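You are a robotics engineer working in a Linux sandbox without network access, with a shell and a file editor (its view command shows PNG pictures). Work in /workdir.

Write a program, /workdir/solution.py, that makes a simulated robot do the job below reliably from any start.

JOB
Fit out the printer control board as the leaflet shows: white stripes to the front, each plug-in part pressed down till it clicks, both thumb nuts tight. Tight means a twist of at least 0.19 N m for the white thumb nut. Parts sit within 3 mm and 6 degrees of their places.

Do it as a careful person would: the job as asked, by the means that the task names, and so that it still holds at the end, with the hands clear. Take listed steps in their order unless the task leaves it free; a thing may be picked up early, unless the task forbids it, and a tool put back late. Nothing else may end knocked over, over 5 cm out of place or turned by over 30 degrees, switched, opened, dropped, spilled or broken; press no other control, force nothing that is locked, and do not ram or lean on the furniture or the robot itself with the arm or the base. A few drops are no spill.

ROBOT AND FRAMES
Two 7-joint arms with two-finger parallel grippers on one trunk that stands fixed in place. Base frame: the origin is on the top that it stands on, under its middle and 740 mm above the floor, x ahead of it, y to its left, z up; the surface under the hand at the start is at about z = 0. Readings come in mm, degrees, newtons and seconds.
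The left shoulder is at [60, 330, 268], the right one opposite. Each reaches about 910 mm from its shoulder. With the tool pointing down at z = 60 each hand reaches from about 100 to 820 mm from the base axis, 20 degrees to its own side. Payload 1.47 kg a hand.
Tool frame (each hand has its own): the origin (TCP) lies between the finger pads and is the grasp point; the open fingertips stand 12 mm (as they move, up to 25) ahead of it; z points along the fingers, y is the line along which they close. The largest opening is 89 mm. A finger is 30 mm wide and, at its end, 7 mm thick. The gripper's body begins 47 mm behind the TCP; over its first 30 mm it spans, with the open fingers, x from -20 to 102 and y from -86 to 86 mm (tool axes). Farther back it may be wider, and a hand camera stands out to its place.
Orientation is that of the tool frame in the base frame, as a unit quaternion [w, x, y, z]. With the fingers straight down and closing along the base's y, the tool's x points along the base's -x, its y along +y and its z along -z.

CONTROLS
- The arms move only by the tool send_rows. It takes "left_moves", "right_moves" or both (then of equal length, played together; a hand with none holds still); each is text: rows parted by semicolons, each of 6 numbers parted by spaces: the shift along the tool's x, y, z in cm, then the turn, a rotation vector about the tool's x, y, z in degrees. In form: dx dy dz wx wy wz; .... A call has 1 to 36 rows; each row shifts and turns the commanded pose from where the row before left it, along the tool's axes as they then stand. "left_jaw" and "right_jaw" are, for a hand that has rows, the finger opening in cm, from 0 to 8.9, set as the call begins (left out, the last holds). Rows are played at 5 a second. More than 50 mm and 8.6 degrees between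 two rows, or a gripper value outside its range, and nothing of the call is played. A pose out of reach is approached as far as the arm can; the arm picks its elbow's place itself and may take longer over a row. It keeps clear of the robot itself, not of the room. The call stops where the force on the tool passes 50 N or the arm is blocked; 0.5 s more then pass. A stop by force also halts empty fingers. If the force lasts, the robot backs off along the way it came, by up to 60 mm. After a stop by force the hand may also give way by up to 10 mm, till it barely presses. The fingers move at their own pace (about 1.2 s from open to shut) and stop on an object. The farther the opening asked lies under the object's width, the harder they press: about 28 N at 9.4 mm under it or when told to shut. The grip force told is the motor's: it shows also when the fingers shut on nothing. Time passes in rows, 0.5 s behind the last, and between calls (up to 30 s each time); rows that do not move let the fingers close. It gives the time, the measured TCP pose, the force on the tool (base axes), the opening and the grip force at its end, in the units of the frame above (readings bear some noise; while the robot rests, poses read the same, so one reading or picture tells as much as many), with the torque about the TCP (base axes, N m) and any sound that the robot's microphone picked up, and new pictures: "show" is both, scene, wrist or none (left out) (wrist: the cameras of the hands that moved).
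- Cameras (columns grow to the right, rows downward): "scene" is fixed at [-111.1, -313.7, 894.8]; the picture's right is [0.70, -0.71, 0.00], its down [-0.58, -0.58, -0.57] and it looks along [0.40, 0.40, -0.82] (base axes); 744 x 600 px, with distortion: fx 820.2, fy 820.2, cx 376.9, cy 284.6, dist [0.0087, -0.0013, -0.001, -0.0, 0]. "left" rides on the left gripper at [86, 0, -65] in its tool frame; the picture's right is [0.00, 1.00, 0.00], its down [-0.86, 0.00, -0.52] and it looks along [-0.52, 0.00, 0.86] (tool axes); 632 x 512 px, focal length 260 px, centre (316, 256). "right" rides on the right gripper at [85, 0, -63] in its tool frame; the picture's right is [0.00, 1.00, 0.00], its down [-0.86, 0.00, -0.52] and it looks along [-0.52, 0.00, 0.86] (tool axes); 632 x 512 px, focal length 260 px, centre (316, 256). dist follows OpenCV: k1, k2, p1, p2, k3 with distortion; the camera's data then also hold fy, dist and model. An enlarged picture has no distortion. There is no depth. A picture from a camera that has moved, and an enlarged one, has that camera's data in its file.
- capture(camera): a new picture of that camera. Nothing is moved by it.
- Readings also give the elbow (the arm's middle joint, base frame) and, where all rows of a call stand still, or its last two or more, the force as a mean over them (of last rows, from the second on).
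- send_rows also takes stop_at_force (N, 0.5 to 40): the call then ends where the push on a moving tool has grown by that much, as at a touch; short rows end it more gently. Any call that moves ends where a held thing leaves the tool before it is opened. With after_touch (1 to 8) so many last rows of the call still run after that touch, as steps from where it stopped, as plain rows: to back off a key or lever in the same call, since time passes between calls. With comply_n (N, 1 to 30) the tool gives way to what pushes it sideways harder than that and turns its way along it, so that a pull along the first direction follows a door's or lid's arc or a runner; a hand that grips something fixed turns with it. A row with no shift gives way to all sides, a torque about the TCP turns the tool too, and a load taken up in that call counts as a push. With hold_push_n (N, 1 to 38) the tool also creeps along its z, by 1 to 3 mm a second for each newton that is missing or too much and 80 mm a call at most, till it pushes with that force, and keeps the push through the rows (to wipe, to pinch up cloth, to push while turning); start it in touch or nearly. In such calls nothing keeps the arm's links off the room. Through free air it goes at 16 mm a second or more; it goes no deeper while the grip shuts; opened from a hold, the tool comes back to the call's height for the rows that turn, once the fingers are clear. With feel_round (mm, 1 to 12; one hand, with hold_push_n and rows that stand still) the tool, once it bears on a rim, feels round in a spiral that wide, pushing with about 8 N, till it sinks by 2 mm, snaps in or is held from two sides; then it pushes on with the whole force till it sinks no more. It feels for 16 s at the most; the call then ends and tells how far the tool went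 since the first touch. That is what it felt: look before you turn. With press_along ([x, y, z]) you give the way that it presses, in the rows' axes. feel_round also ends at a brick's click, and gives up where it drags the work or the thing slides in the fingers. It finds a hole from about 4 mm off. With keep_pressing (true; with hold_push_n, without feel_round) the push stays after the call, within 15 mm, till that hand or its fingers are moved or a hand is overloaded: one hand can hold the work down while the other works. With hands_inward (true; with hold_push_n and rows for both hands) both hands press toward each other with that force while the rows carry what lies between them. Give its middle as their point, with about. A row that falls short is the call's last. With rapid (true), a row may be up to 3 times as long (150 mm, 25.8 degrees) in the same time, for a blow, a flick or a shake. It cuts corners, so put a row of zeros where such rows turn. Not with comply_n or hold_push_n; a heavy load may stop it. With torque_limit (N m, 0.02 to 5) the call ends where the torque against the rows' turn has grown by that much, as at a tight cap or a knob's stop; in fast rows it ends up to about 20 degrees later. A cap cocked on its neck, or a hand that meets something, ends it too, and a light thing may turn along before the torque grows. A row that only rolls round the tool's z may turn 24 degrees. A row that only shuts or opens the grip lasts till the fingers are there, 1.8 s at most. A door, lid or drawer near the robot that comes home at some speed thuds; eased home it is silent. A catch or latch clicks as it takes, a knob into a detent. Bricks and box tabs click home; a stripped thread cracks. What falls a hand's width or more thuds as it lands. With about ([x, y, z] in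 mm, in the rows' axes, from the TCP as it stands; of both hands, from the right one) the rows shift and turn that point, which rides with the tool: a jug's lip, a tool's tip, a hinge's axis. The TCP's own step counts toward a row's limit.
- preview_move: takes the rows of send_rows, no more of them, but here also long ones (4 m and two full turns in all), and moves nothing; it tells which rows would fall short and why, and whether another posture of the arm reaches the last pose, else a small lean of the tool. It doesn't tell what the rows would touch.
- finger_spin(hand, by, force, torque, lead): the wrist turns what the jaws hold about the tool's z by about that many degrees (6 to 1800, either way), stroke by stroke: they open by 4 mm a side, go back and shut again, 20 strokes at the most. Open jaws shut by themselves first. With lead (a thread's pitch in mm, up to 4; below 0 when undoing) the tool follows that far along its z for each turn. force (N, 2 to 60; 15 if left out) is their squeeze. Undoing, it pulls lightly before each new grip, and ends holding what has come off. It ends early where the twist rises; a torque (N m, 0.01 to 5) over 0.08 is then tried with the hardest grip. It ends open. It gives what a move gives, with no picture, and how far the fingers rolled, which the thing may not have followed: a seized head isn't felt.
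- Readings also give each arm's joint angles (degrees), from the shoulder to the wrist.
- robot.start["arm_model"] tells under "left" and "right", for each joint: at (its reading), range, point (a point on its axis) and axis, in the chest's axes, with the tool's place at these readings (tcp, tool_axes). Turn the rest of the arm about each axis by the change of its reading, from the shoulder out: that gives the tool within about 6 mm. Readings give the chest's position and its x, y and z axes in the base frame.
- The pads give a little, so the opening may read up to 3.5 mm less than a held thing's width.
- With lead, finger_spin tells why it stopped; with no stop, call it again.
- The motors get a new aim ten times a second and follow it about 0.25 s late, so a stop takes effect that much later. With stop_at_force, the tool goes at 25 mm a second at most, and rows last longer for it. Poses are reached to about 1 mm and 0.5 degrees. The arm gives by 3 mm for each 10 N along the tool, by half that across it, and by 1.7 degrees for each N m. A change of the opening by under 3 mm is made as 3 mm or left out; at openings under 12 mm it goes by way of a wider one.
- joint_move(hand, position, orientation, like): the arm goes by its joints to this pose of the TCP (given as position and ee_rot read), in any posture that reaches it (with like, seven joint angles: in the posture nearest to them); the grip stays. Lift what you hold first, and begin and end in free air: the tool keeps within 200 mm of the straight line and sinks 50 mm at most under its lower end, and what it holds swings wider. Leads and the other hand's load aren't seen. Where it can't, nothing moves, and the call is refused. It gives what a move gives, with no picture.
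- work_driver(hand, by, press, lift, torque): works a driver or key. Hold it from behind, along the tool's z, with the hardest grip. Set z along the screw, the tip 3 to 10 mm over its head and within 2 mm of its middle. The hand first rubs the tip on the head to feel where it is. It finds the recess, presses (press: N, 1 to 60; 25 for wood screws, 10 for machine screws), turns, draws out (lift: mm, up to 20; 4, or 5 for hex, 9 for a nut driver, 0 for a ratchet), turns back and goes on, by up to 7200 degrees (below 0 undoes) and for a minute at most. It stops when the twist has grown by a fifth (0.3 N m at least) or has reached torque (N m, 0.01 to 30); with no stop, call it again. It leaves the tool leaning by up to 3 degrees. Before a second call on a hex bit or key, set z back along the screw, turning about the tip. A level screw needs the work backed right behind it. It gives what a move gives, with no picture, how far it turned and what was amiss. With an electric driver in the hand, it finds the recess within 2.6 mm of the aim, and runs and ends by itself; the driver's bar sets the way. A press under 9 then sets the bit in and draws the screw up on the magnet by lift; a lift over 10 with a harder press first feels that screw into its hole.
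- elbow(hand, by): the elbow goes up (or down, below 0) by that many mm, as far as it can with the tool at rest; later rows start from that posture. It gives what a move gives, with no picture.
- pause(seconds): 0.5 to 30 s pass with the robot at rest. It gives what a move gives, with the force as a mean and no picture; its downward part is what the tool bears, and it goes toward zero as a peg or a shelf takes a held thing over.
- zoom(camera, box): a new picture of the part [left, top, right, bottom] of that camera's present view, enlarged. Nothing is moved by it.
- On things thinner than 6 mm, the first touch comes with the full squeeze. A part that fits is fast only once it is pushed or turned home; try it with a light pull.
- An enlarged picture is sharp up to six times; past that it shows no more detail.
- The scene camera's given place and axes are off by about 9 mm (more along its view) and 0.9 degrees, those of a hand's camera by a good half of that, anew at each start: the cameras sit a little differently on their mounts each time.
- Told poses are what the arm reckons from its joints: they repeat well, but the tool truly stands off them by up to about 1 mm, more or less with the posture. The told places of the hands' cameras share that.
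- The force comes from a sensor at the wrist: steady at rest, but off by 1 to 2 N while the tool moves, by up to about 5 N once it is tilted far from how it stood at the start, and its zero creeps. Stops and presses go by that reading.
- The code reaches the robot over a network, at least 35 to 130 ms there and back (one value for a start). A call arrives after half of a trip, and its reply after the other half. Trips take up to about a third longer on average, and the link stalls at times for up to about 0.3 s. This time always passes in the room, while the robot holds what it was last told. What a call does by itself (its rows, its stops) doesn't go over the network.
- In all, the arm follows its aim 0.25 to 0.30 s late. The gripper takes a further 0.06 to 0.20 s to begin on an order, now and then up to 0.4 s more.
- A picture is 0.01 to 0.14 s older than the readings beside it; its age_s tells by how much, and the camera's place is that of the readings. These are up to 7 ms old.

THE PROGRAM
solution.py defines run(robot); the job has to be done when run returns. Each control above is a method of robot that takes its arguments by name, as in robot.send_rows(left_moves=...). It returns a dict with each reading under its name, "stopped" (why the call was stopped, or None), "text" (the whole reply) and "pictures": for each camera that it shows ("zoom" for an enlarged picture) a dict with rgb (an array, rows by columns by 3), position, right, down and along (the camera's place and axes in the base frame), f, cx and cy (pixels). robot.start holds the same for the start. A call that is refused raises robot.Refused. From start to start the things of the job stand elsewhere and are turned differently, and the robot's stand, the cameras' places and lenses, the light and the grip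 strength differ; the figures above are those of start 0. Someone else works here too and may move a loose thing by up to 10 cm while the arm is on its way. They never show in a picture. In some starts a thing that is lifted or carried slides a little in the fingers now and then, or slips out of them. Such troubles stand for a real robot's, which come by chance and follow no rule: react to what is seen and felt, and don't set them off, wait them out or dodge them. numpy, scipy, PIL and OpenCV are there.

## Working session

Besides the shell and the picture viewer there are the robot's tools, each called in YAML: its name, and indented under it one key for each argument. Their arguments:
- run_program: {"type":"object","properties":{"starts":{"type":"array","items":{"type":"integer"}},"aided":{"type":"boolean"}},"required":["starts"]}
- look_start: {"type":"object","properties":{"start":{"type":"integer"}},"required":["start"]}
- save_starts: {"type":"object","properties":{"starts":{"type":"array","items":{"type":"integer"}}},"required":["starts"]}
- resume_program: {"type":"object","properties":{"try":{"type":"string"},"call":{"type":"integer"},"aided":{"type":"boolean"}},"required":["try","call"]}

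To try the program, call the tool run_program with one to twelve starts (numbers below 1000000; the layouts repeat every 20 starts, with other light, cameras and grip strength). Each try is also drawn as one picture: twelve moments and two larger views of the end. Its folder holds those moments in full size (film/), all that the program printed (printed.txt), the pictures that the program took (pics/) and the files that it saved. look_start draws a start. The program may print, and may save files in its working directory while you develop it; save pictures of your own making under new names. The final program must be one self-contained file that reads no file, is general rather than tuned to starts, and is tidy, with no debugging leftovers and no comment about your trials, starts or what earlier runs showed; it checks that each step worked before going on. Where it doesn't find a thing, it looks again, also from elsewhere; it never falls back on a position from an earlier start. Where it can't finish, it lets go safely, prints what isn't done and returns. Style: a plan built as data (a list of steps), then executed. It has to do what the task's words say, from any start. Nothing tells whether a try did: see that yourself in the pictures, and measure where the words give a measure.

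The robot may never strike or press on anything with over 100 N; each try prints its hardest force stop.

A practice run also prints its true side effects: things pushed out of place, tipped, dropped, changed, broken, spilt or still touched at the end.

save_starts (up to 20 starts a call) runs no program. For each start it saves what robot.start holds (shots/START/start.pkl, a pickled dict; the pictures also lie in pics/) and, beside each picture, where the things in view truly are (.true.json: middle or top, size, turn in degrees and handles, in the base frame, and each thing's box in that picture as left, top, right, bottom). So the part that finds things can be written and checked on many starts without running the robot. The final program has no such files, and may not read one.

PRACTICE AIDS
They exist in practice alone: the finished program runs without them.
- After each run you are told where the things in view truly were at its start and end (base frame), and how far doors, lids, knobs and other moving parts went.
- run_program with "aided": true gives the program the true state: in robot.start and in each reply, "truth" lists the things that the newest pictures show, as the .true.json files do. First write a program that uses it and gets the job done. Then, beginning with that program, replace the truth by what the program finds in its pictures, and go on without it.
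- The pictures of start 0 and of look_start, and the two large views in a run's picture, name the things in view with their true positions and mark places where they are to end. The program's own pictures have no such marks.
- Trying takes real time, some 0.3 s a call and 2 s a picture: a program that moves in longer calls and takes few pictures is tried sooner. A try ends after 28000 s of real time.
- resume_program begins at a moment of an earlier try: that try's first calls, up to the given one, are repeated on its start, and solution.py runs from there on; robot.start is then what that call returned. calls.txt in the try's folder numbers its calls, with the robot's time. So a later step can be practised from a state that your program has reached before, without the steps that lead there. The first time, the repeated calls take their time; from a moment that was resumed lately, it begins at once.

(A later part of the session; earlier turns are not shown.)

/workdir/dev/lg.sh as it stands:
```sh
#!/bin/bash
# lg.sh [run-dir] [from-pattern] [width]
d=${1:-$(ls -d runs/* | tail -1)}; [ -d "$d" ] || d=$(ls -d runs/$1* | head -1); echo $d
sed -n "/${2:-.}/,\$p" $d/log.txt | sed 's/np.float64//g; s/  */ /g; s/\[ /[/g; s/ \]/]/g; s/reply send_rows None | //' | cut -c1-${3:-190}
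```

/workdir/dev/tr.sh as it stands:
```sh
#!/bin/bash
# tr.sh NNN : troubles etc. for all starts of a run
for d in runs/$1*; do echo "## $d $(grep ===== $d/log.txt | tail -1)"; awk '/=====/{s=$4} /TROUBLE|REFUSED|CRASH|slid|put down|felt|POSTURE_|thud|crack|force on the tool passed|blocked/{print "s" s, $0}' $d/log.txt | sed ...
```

run_program:
  starts: [14,15,16,17,18,19]

```text
start 14: the program ran to its end; ended at 1545 s after 855 calls; force stops 0; side effects: none; picture: runs/032_start14/film.png
truly, at the start (base frame, mm): orange fan bridge middle [445.0, 212.0, 8.0], turned 92.0 degrees; green motor driver middle [502.0, 273.0, 7.0], turned 39.0 degrees; green motor driver middle [285.0, 184.0, 7.0], turned 88.0 degrees; green motor driver middle [449.0, -49.0, 7.0], turned -157.0 degrees; purple motor driver middle [228.0, 20.0, 7.0], turned 136.0 degrees; purple motor driver middle [245.0, 359.0, 7.0], turned -55.0 degrees; blue radio module middle [368.0, 266.0, 7.0], turned -53.0 degrees; red fuse middle [231.0, -186.0, 3.0], turned 38.0 degrees; blue fuse middle [347.0, -209.0, 3.0], turned 44.0 degrees; wide terminal block middle [221.0, 125.0, 6.0], turned 44.0 degrees; narrow terminal block middle [386.0, -59.0, 6.0], turned 151.0 degrees; white thumb nut middle [470.0, 21.0, 8.0], turned -101.0 degrees; white thumb nut middle [406.0, -179.0, 8.0], turned -62.0 degrees; white plug holder middle [290.0, -120.0, 5.0], turned -90.0 degrees; teal filament spool middle [365.0, 435.0, 84.0], turned 0.0 degrees; leaflet middle [634.0, 80.0, 133.0], turned -90.0 degrees
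truly, at the end (base frame, mm): orange fan bridge middle [375.0, 80.0, 54.0], turned 90.0 degrees; green motor driver middle [375.0, 108.0, 27.0], turned -90.0 degrees; green motor driver middle [375.0, 136.0, 27.0], turned -90.0 degrees; blue radio module middle [328.0, 20.0, 23.0], turned -91.0 degrees; red fuse middle [328.0, 143.0, 24.0], turned 91.0 degrees; blue fuse middle [328.0, 114.0, 24.0], turned 90.0 degrees; wide terminal block middle [328.0, 83.0, 25.0], turned -90.0 degrees; narrow terminal block middle [328.0, 56.0, 25.0], turned -90.0 degrees; white thumb nut middle [375.0, -10.0, 58.0], turned -127.0 degrees; white thumb nut middle [375.0, 170.0, 58.0], turned -72.0 degrees; teal filament spool middle [365.0, 435.0, 84.0], turned 0.0 degrees; black thumb nut middle [290.0, -438.0, 64.0], turned -90.0 degrees; small white gear middle [331.0, -500.0, 67.0], turned 0.0 degrees; big white gear middle [290.0, -500.0, 69.0], turned -90.0 degrees; green bearing cover middle [290.0, -500.0, 51.0], turned -90.0 degrees; idler bearing middle [268.0, -500.0, 35.0], turned -90.0 degrees
The board is fitted out.

start 15: the program ran to its end; ended at 538 s after 340 calls; force stops 0; side effects: cb driver y is still touched; picture: runs/032_start15/film.png
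truly, at the start (base frame, mm): orange fan bridge middle [375.0, -20.0, 8.0], turned -90.0 degrees; green motor driver middle [180.0, 75.0, 7.0], turned 70.0 degrees; green motor driver middle [7.0, 90.0, 7.0], turned 123.0 degrees; green motor driver middle [319.0, 109.0, 7.0], turned -95.0 degrees; purple motor driver middle [323.0, 179.0, 7.0], turned 104.0 degrees; purple motor driver middle [315.0, 254.0, 7.0], turned 57.0 degrees; blue radio module middle [378.0, 245.0, 7.0], turned 168.0 degrees; red fuse middle [267.0, -190.0, 3.0], turned -15.0 degrees; blue fuse middle [137.0, -135.0, 3.0], turned -3.0 degrees; wide terminal block middle [395.0, -170.0, 6.0], turned -48.0 degrees; narrow terminal block middle [262.0, -289.0, 6.0], turned -69.0 degrees; white thumb nut middle [324.0, -157.0, 8.0], turned -82.0 degrees; white thumb nut middle [313.0, -240.0, 8.0], turned -105.0 degrees; teal filament spool middle [265.0, 335.0, 84.0], turned 0.0 degrees; leaflet middle [534.0, -20.0, 133.0], turned -90.0 degrees; white plug holder middle [190.0, -220.0, 5.0], turned -90.0 degrees
truly, at the end (base frame, mm): orange fan bridge middle [375.0, -20.0, 8.0], turned -90.0 degrees; green motor driver middle [220.0, 176.0, 7.0], turned 90.0 degrees; green motor driver middle [116.0, -140.0, 254.0], turned 102.0 degrees; green motor driver middle [275.0, 36.0, 27.0], turned -90.0 degrees; purple motor driver middle [323.0, 179.0, 7.0], turned 104.0 degrees; purple motor driver middle [315.0, 254.0, 7.0], turned 57.0 degrees; blue radio module middle [378.0, 245.0, 7.0], turned 168.0 degrees; red fuse middle [267.0, -190.0, 3.0], turned -15.0 degrees; blue fuse middle [137.0, -135.0, 3.0], turned -3.0 degrees; wide terminal block middle [395.0, -170.0, 6.0], turned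 -48.0 degrees; narrow terminal block middle [262.0, -289.0, 6.0], turned -69.0 degrees; white thumb nut middle [324.0, -157.0, 8.0], turned -82.0 degrees; white thumb nut middle [313.0, -240.0, 8.0], turned -105.0 degrees; white plug holder middle [190.0, -220.0, 5.0], turned -90.0 degrees; black thumb nut middle [190.0, -538.0, 64.0], turned -90.0 degrees; small white gear middle [231.0, -600.0, 67.0], turned 0.0 degrees
Stopped: the left arm's moves were refused.
The arms are not parked: the left arm's moves were refused.
Not done: plug green driver (Y); plug green driver (Z); plug purple driver (E0); plug purple driver (E1); plug red fuse (10 A); plug blue fuse (15 A); plug wide terminal block (POWER); plug narrow terminal block (BED); plug radio module (front right); lay fan bridge (both studs); lay thumb nut (left stud); tighten thumb nut (left stud); lay thumb nut (right stud); tighten thumb nut (right stud).

start 16: the program ran to its end; ended at 1535 s after 991 calls; force stops 0; side effects: none; picture: runs/032_start16/film.png
truly, at the start (base frame, mm): orange fan bridge middle [445.0, -11.0, 8.0], turned -94.0 degrees; green motor driver middle [235.0, 47.0, 7.0], turned 29.0 degrees; green motor driver middle [187.0, 184.0, 7.0], turned -113.0 degrees; green motor driver middle [495.0, 121.0, 7.0], turned 151.0 degrees; purple motor driver middle [265.0, 254.0, 7.0], turned 51.0 degrees; purple motor driver middle [240.0, 100.0, 7.0], turned 79.0 degrees; blue radio module middle [206.0, 342.0, 7.0], turned -168.0 degrees; red fuse middle [252.0, -270.0, 3.0], turned -168.0 degrees; blue fuse middle [280.0, -59.0, 3.0], turned 94.0 degrees; wide terminal block middle [177.0, -152.0, 6.0], turned 39.0 degrees; narrow terminal block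 middle [342.0, -195.0, 6.0], turned -109.0 degrees; white thumb nut middle [367.0, -126.0, 8.0], turned -28.0 degrees; white thumb nut middle [421.0, -208.0, 8.0], turned -86.0 degrees; teal filament spool middle [365.0, 385.0, 84.0], turned 0.0 degrees; white plug holder middle [290.0, -170.0, 5.0], turned -90.0 degrees; clogged drive shaft middle [305.0, -380.0, 39.0], turned -90.0 degrees
truly, at the end (base frame, mm): orange fan bridge middle [445.0, -11.0, 8.0], turned -94.0 degrees; green motor driver middle [375.0, 30.0, 27.0], turned -90.0 degrees; green motor driver middle [375.0, 58.0, 27.0], turned -90.0 degrees; green motor driver middle [375.0, 86.0, 27.0], turned -90.0 degrees; purple motor driver middle [375.0, 2.0, 27.0], turned -90.0 degrees; purple motor driver middle [375.0, -26.0, 27.0], turned -90.0 degrees; blue radio module middle [206.0, 342.0, 7.0], turned -168.0 degrees; red fuse middle [328.0, 93.0, 24.0], turned 89.0 degrees; blue fuse middle [328.0, 64.0, 25.0], turned 90.0 degrees; wide terminal block middle [328.0, 33.0, 25.0], turned -90.0 degrees; narrow terminal block middle [328.0, 6.0, 25.0], turned -90.0 degrees; white thumb nut middle [367.0, -126.0, 8.0], turned -28.0 degrees; white thumb nut middle [421.0, -208.0, 8.0], turned -86.0 degrees; teal filament spool middle [365.0, 385.0, 84.0], turned 0.0 degrees; black thumb nut middle [290.0, -488.0, 64.0], turned -90.0 degrees; small white gear middle [331.0, -550.0, 67.0], turned 0.0 degrees
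Stopped: the fingers met something on their way to the radio module.
Not done: plug radio module (front right); lay fan bridge (both studs); lay thumb nut (left stud); tighten thumb nut (left stud); lay thumb nut (right stud); tighten thumb nut (right stud).

start 17: the program ran to its end; ended at 1431 s after 811 calls; force stops 0; side effects: none; picture: runs/032_start17/film.png
truly, at the start (base frame, mm): orange fan bridge middle [470.0, 28.0, 8.0], turned 95.0 degrees; green motor driver middle [240.0, 2.0, 7.0], turned -89.0 degrees; green motor driver middle [231.0, 114.0, 7.0], turned -105.0 degrees; green motor driver middle [157.0, 120.0, 7.0], turned 28.0 degrees; purple motor driver middle [170.0, 37.0, 7.0], turned -44.0 degrees; purple motor driver middle [344.0, 125.0, 7.0], turned -23.0 degrees; blue radio module middle [283.0, 99.0, 7.0], turned 144.0 degrees; red fuse middle [405.0, -416.0, 3.0], turned -68.0 degrees; blue fuse middle [108.0, -193.0, 3.0], turned -69.0 degrees; wide terminal block middle [476.0, -263.0, 6.0], turned 44.0 degrees; narrow terminal block middle [274.0, -61.0, 6.0], turned -62.0 degrees; white thumb nut middle [468.0, -208.0, 8.0], turned 139.0 degrees; white thumb nut middle [399.0, -280.0, 8.0], turned -89.0 degrees; teal filament spool middle [365.0, 285.0, 84.0], turned 0.0 degrees; white plug holder middle [290.0, -270.0, 5.0], turned -90.0 degrees; grey spool chock middle [365.0, 285.0, 11.0], turned -90.0 degrees
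truly, at the end (base frame, mm): orange fan bridge middle [376.0, -69.0, 54.0], turned 90.0 degrees; green motor driver middle [375.0, -14.0, 27.0], turned -90.0 degrees; green motor driver middle [375.0, -70.0, 27.0], turned -90.0 degrees; green motor driver middle [375.0, -42.0, 27.0], turned -90.0 degrees; purple motor driver middle [375.0, -126.0, 27.0], turned -90.0 degrees; purple motor driver middle [375.0, -98.0, 27.0], turned -90.0 degrees; blue radio module middle [328.0, -130.0, 23.0], turned -90.0 degrees; red fuse middle [328.0, -7.0, 24.0], turned 91.0 degrees; blue fuse middle [328.0, -36.0, 24.0], turned 90.0 degrees; wide terminal block middle [328.0, -67.0, 25.0], turned -90.0 degrees; narrow terminal block middle [328.0, -94.0, 25.0], turned -90.0 degrees; white thumb nut middle [375.0, -160.0, 58.0], turned 113.0 degrees; white thumb nut middle [375.0, 20.0, 58.0], turned -71.0 degrees; teal filament spool middle [365.0, 285.0, 84.0], turned 0.0 degrees; black thumb nut middle [290.0, -588.0, 64.0], turned -90.0 degrees; clogged drive shaft middle [305.0, -480.0, 39.0], turned -90.0 degrees
The board is fitted out.

start 18: the program ran to its end; ended at 1555 s after 843 calls; force stops 0; side effects: none; picture: runs/032_start18/film.png
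truly, at the start (base frame, mm): orange fan bridge middle [468.0, 124.0, 8.0], turned -86.0 degrees; green motor driver middle [282.0, 179.0, 7.0], turned 97.0 degrees; green motor driver middle [371.0, 308.0, 7.0], turned -25.0 degrees; green motor driver middle [212.0, 127.0, 7.0], turned 57.0 degrees; purple motor driver middle [240.0, 65.0, 7.0], turned 173.0 degrees; purple motor driver middle [440.0, 267.0, 7.0], turned 154.0 degrees; blue radio module middle [142.0, 97.0, 7.0], turned -23.0 degrees; red fuse middle [471.0, -42.0, 3.0], turned -84.0 degrees; blue fuse middle [500.0, -153.0, 3.0], turned -152.0 degrees; wide terminal block middle [367.0, -38.0, 10.0], turned 50.0 degrees; narrow terminal block middle [262.0, 128.0, 6.0], turned 26.0 degrees; white thumb nut middle [371.0, -95.0, 8.0], turned -110.0 degrees; white thumb nut middle [425.0, -159.0, 8.0], turned -81.0 degrees; leaflet middle [621.0, 102.0, 133.0], turned -89.0 degrees; teal filament spool middle [365.0, 435.0, 84.0], turned 0.0 degrees; white plug holder middle [290.0, -120.0, 5.0], turned -90.0 degrees
truly, at the end (base frame, mm): orange fan bridge middle [376.0, 80.0, 54.0], turned -90.0 degrees; green motor driver middle [375.0, 108.0, 27.0], turned -90.0 degrees; green motor driver middle [375.0, 80.0, 27.0], turned -90.0 degrees; green motor driver middle [375.0, 136.0, 27.0], turned -90.0 degrees; purple motor driver middle [375.0, 24.0, 27.0], turned -90.0 degrees; purple motor driver middle [375.0, 52.0, 27.0], turned -90.0 degrees; blue radio module middle [328.0, 20.0, 22.0], turned -90.0 degrees; red fuse middle [328.0, 143.0, 24.0], turned 90.0 degrees; blue fuse middle [328.0, 114.0, 25.0], turned 91.0 degrees; wide terminal block middle [328.0, 83.0, 25.0], turned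 -90.0 degrees; narrow terminal block middle [328.0, 56.0, 25.0], turned -90.0 degrees; white thumb nut middle [375.0, 170.0, 58.0], turned -100.0 degrees; white thumb nut middle [375.0, -10.0, 58.0], turned -99.0 degrees; teal filament spool middle [365.0, 435.0, 84.0], turned 0.0 degrees; black thumb nut middle [290.0, -438.0, 64.0], turned -90.0 degrees; small white gear middle [331.0, -500.0, 67.0], turned 0.0 degrees
The board is fitted out.

start 19: the program ran to its end; ended at 1404 s after 796 calls; force stops 0; side effects: none; picture: runs/032_start19/film.png
truly, at the start (base frame, mm): orange fan bridge middle [481.0, 54.0, 8.0], turned -93.0 degrees; green motor driver middle [421.0, 54.0, 7.0], turned 101.0 degrees; green motor driver middle [207.0, 174.0, 7.0], turned -156.0 degrees; green motor driver middle [272.0, 124.0, 7.0], turned 29.0 degrees; purple motor driver middle [216.0, 5.0, 7.0], turned 49.0 degrees; purple motor driver middle [162.0, 17.0, 7.0], turned -55.0 degrees; blue radio module middle [438.0, 236.0, 7.0], turned 56.0 degrees; red fuse middle [269.0, 58.0, 3.0], turned -23.0 degrees; blue fuse middle [211.0, 102.0, 3.0], turned -5.0 degrees; wide terminal block middle [168.0, -284.0, 6.0], turned -12.0 degrees; narrow terminal block middle [395.0, -184.0, 6.0], turned -30.0 degrees; white thumb nut middle [467.0, -87.0, 8.0], turned -130.0 degrees; white thumb nut middle [480.0, -152.0, 8.0], turned -113.0 degrees; teal filament spool middle [365.0, 335.0, 84.0], turned 0.0 degrees; grey spool chock middle [365.0, 335.0, 11.0], turned -90.0 degrees; leaflet middle [629.0, -64.0, 133.0], turned -89.0 degrees
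truly, at the end (base frame, mm): orange fan bridge middle [375.0, -21.0, 54.0], turned -90.0 degrees; green motor driver middle [375.0, 8.0, 27.0], turned -90.0 degrees; green motor driver middle [375.0, 36.0, 27.0], turned -90.0 degrees; blue radio module middle [328.0, -80.0, 23.0], turned -90.0 degrees; red fuse middle [328.0, 43.0, 24.0], turned 91.0 degrees; blue fuse middle [328.0, 14.0, 24.0], turned 90.0 degrees; wide terminal block middle [328.0, -17.0, 25.0], turned -90.0 degrees; narrow terminal block middle [328.0, -44.0, 25.0], turned -90.0 degrees; white thumb nut middle [375.0, -110.0, 58.0], turned 170.0 degrees; white thumb nut middle [375.0, 70.0, 58.0], turned -97.0 degrees; teal filament spool middle [365.0, 335.0, 84.0], turned 0.0 degrees; black thumb nut middle [290.0, -538.0, 64.0], turned -90.0 degrees; small white gear middle [331.0, -600.0, 67.0], turned 0.0 degrees; big white gear middle [290.0, -600.0, 69.0], turned -90.0 degrees; clogged drive shaft middle [305.0, -430.0, 39.0], turned -90.0 degrees; green bearing cover middle [290.0, -600.0, 51.0], turned -90.0 degrees
The board is fitted out.
```

```bash
cd /workdir; dev/tr.sh 032 130 | grep -v "slid? \|felt\|put down\|held thing left" | head -70
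```

```text
## runs/032_start14 [854 1542s] ===== 15 END cpu 266 real 1197
s8 [620 884s] TROUBLE the narrow terminal block lies askew in the fingers
s11 [763 1121s] TROUBLE the thumb nut does not show in its place
## runs/032_start15 [169 208s] ===== 1 green driver cpu 67 real 244
s0 [149 177s] TROUBLE the green driver has slid in the fingers
s1 [217 305s] TROUBLE the right arm finds no free way
s1 [239 348s] TROUBLE the right arm finds no free way
s1 [251 380s] TROUBLE the right arm finds no free way
s1 [255 398s] TROUBLE the right arm finds no free way
s1 [276 445s] TROUBLE the right arm finds no free way
s1 [286 470s] TROUBLE the right arm finds no free way
s1 [303 513s] REFUSED joint_move it found no way there; nothing moved left [14 -38 49 129 -151 -63 -27] [27 -20 25 136 -84 -6 -32]
s1 [304 515s] REFUSED joint_move it found no way there; nothing moved left [29 -23 38 136 -119 -20 -32] [45 -7 27 143 -89 24 -35] 
s1 [304 515s] REFUSED joint_move it found no way there; nothing moved left [29 -23 38 136 -119 -20 -32] [34 -15 21 137 -66 21 -36]
s1 [304 515s] TROUBLE the left arm's moves were refused
s1 [305 516s] REFUSED joint_move it found no way there; nothing moved left [29 -23 38 136 -119 -20 -32] [44 -22 5 147 -67 18 -16] 
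s1 [305 516s] REFUSED joint_move it found no way there; nothing moved left [29 -23 38 136 -119 -20 -32] [45 -24 7 144 -66 24 -16] 
s1 [305 516s] REFUSED joint_move it found no way there; nothing moved left [29 -23 38 136 -119 -20 -32] [45 -24 7 144 -66 24 -16] 
s1 [305 516s] TROUBLE the left arm's moves were refused
s1 [306 519s] REFUSED joint_move it found no way there; nothing moved left [29 -23 38 136 -119 -20 -32] [32 -20 17 147 -55 17 -3] 
s1 [306 519s] REFUSED joint_move it found no way there; nothing moved left [29 -23 38 136 -119 -20 -32] [32 -23 16 144 -56 23 -3] 
s1 [306 519s] REFUSED joint_move it found no way there; nothing moved left [29 -23 38 136 -119 -20 -32] [32 -23 16 144 -56 23 -3] 
s1 [306 519s] TROUBLE the left arm's moves were refused
s1 [307 522s] REFUSED joint_move it found no way there; nothing moved left [29 -23 38 136 -119 -20 -32] [32 -23 16 146 -51 10 37] 
s1 [307 522s] REFUSED joint_move it found no way there; nothing moved left [29 -23 38 136 -119 -20 -32] [36 -29 29 139 -68 -9 26] 
s1 [307 522s] REFUSED joint_move it found no way there; nothing moved left [29 -23 38 136 -119 -20 -32] [34 -24 19 136 -61 7 30] [
s1 [307 522s] TROUBLE the left arm's moves were refused
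s1 [308 524s] REFUSED joint_move it found no way there; nothing moved left [29 -23 38 136 -119 -20 -32] [11 -30 37 136 -57 14 14] 
s1 [308 524s] REFUSED joint_move it found no way there; nothing moved left [29 -23 38 136 -119 -20 -32] [14 -20 38 142 -53 33 14] 
s1 [308 524s] REFUSED joint_move it found no way there; nothing moved left [29 -23 38 136 -119 -20 -32] [33 -19 27 133 -56 29 13] 
s1 [308 524s] TROUBLE the left arm's moves were refused
s1 [309 528s] REFUSED joint_move it found no way there; nothing moved left [29 -23 38 136 -119 -20 -32] [44 -15 23 129 -65 19 14] 
s1 [309 528s] REFUSED joint_move it found no way there; nothing moved left [29 -23 38 136 -119 -20 -32] [42 -23 5 149 -53 8 18] [1
s1 [309 528s] REFUSED joint_move it found no way there; nothing moved left [29 -23 38 136 -119 -20 -32] [46 -26 7 141 -60 20 19] [
s1 [309 528s] TROUBLE the left arm's moves were refused
s1 [310 531s] REFUSED joint_move it found no way there; nothing moved left [29 -23 38 136 -119 -20 -32] [31 -13 23 140 -67 15 -35]
s1 [310 531s] REFUSED joint_move it found no way there; nothing moved left [29 -23 38 136 -119 -20 -32] [25 -11 37 133 -80 3 -36] 
s1 [310 531s] REFUSED joint_move it found no way there; nothing moved left [29 -23 38 136 -119 -20 -32] [34 -23 27 133 -76 14 -39]
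s1 [310 531s] TROUBLE the left arm's moves were refused
s1 [311 533s] REFUSED joint_move it found no way there; nothing moved left [29 -23 38 136 -119 -20 -32] [48 -13 6 140 -68 15 -34] 
s1 [311 533s] REFUSED joint_move it found no way there; nothing moved left [29 -23 38 136 -119 -20 -32] [67 -14 0 130 -64 49 -29] 
s1 [311 533s] REFUSED joint_move it found no way there; nothing moved left [29 -23 38 136 -119 -20 -32] [49 -17 6 138 -69 21 -34] 
s1 [311 533s] TROUBLE the left arm's moves were refused
s1 [312 536s] REFUSED joint_move it found no way there; nothing moved left [29 -23 38 136 -119 -20 -32] [38 -21 11 147 -57 16 -2] 
s1 [312 536s] REFUSED joint_move it found no way there; nothing moved left [29 -23 38 136 -119 -20 -32] [29 -25 37 127 -92 5 0] [1
s1 [312 536s] REFUSED joint_move it found no way there; nothing moved left [29 -23 38 136 -119 -20 -32] [32 -30 25 146 -71 13 -5] 
s1 [312 536s] TROUBLE the left arm's moves were refused
## runs/032_start16 [699 1028s] ===== 9 radio module cpu 228 real 882
s0 [117 133s] TROUBLE the green driver slipped out of the fingers
s0 [172 223s] TROUBLE the green driver slipped out of the fingers
s0 [207 290s] TROUBLE the fingers did not get a proper hold of the green driver
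s4 [486 702s] TROUBLE the purple driver has slid in the fingers
s9 [718 1059s] TROUBLE the fingers met something on their way to the radio module
s9 [755 1120s] TROUBLE the fingers met something on their way to the radio module
s9 [781 1164s] TROUBLE the fingers met something on their way to the radio module
s9 [786 1176s] TROUBLE the right arm finds no free way
s9 [820 1238s] TROUBLE the fingers met something on their way to the radio module
s9 [823 1243s] REFUSED joint_move it found no way there; nothing moved right [79 65 -2 36 0 83 156] [79 66 -3 13 0 106 156] [204 3
s9 [848 1298s] TROUBLE the fingers met something on their way to the radio module
s9 [859 1319s] TROUBLE the fingers met something on their way to the radio module
s9 [893 1374s] TROUBLE the fingers met something on their way to the radio module
s9 [918 1416s] TROUBLE the fingers met something on their way to the radio module
s9 [928 1435s] TROUBLE the fingers met something on their way to the radio module
s9 [960 1482s] TROUBLE the fingers met something on their way to the radio module
s9 [985 1528s] TROUBLE the fingers met something on their way to the radio module
## runs/032_start17 [791 1429s] ===== 15 END cpu 182 real 1060
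s0 [119 125s] REFUSED joint_move it found no way there; nothing moved right [53 -8 8 155 17 24 -46] [35 2 -1 145 64 62 24] [240 2 
s1 [195 240s] TROUBLE the green driver has slid in the fingers
s1 [206 262s] TROUBLE the green driver has slid in the fingers
s6 [429 564s] REFUSED joint_move it found no way there; nothing moved left [73 14 -1 122 0 43 57] [87 20 -4 116 2 44 102] [207 -13
```

```bash
cd /workdir && dev/tr.sh 032_start18 110 | grep "TROUBLE"; dev/tr.sh 032_start19 110 | grep "TROUBLE"; dev/tr.sh 032_start17 110 | grep "TROUBLE"; dev/lg.sh 032_start16 "===== 9" 190 | grep -v " rec .*q0.[0-3]" | head -22; dev/lg.sh 032_start15 "===== 1" 170 | grep -v " rec \|REFUSED\|were refused" | head -32
```

```text
s1 [176 242s] TROUBLE the right arm was held up: stopped in row 1 (right hand): the held thing left the tool; 
s1 [204 294s] TROUBLE the fingers did not get a proper hold of the green driver
s1 [210 301s] TROUBLE the green driver does not lie where and as it did
s7 [576 879s] TROUBLE the left arm's moves were refused
s2 [269 362s] TROUBLE the green driver has slid in the fingers
s2 [281 386s] TROUBLE the green driver has slid in the fingers
s1 [195 240s] TROUBLE the green driver has slid in the fingers
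s1 [206 262s] TROUBLE the green driver has slid in the fingers
s6 [429 564s] TROUBLE the left arm's moves were refused
s6 [431 567s] TROUBLE the left arm's moves were refused
s6 [433 570s] TROUBLE the left arm's moves were refused
s6 [437 577s] TROUBLE the left arm's moves were refused
s6 [443 598s] TROUBLE the left arm's moves were refused
s6 [445 600s] TROUBLE the left arm's moves were refused
runs/032_start16
[699 1028s] ===== 9 radio module cpu 228 real 882
[704 1033s] rec 160 3 [207. 341.] -> radio module [206.8 341.8 7.2] up[0. 0. 1.] q0.78
[709 1040s] rec 161 3 [207. 342.] -> radio module [206.4 342.2 7.2] up[-0. 0. 1.] q0.76
[716 1054s] rec 162 3 [206. 342.] -> radio module [206.3 342.2 7.2] up[-0. -0. 1.] q0.84
[716 1054s] pick right [-0. -4.59 29.24 -125.44 125.44 3.96] [22.9 100.] 6
[718 1059s] right hand out of reach, approached as far as the arm can: row 2 (row 2: the arm would meet the robot's body; short by 4.0 mm and 0.0 degrees)
[718 1059s] TROUBLE the fingers met something on their way to the radio module
[722 1066s] POSTURE [77.9 35.6 -3.5 30.1 -10.5 129.8 2.8] [79.19 41.4 -10.76 19.75 -5.8 134.55 0.46]
[728 1073s] rec 163 3 [206. 342.] -> radio module [205.5 341.8 7.2] up[-0. 0. 1.] q0.82
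[734 1081s] rec 164 3 [205. 342.] -> radio module [206.6 342.9 7.2] up[0. -0. 1.] q0.80
[738 1086s] rec 165 3 [207. 343.] -> radio module [205.9 342. 7.2] up[-0. -0. 1.] q0.80
[743 1092s] rec 166 3 [206. 342.] -> radio module [206.1 342.7 7.2] up[0. -0. 1.] q0.75
[753 1115s] rec 167 3 [206. 343.] -> radio module [205.9 342. 7.2] up[-0. -0. 1.] q0.80
[753 1115s] pick right [-0. 6.01 29.61 125.38 -125.38 4.08] [22.9 92.9] 6
[755 1120s] right hand out of reach, approached as far as the arm can: row 2 (row 2: the arm would meet the robot's body; short by 4.0 mm and 0.0 degrees)
[755 1120s] TROUBLE the fingers met something on their way to the radio module
[766 1136s] rec 168 3 [206. 342.] -> radio module [205.6 341.9 7.2] up[-0. 0. 1.] q0.80
[772 1144s] rec 169 3 [206. 342.] -> radio module [206.2 342.2 7.2] up[0. -0. 1.] q0.82
[779 1159s] rec 170 3 [206. 342.] -> radio module [204. 342.3 7.2] up[-0. -0. 1.] q0.73
[779 1159s] pick right [0. 6.57 31.28 -124.15 124.15 6.6] [22.9 64.] 6
[781 1164s] right hand out of reach, approached as far as the arm can: row 2 (row 2: the arm would meet the robot's body; short by 4.0 mm and 0.0 degrees)
runs/032_start15
[169 208s] ===== 1 green driver cpu 67 real 244
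[186 243s] pick right [27.84 -5.01 11.2 67.4 -72.13 -72.13] [22.4 6.1] 6
[189 252s] closed 22.4 [-0.1 0.2 0.1] [-0.62 -0.12 0.13 0.07 0.02 -0.14]
[191 254s] twins [(0.91, 996), (0.72, 867)]
[191 254s] load 065 [0.11 0.41 -0. -0. 0. -0.06] [-0.36 0.45 0.03] 0.91
[191 254s] put down right [220. 164.02 9.81]
[195 262s] reply send_rows stopped in row 10 (right hand): the force on the tool changed by as much as was asked; the commanded pose now lies on the row's line, as far al
[217 305s] route 068 [22.41 21.73]
[217 305s] TROUBLE the right arm finds no free way
[239 348s] route 073 [46. 16.02]
[239 348s] TROUBLE the right arm finds no free way
[251 380s] route 077 [21.56 19.77]
[251 380s] TROUBLE the right arm finds no free way
[255 398s] route 078 [21.56 13.71]
[255 398s] TROUBLE the right arm finds no free way
[274 438s] POSTURE [47.2 47.9 170.4 111.5 -61. 137.9 -32.2] [110.74 -63.84 22.94 120.31 -9.63 85.48 -89.85]
[276 445s] route 082 [46. 22.78]
[276 445s] TROUBLE the right arm finds no free way
[286 470s] route 084 [22.74 24.54]
[286 470s] TROUBLE the right arm finds no free way
[296 499s] pick left [20.02 -0. -2.73 -0. -92.29 -0.] [20.3 26.1] 6
[299 506s] closed 20.4 [-0.1 -0.1 0.2] [0.04 0.1 0.16 -0.04 -0.1 -0.04]
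[301 508s] twins [(0.91, 839), (0.48, 718)]
[301 508s] load 086 [-0.67 -0. 0.04 -0. 2.13 0.] [0.18 0.26 -0.02] 0.91
[301 508s] put down left [345. 135.98 9.81]
[305 516s] put down left [262.24 207.76 9.81]
[306 519s] put down left [259.02 175. 9.81]
[307 522s] put down left [345. 114.02 9.81]
[308 524s] put down left [337.24 117.24 9.81]
[309 528s] put down left [337.24 117.24 9.81]
[310 531s] put down left [345. 135.98 9.81]
```

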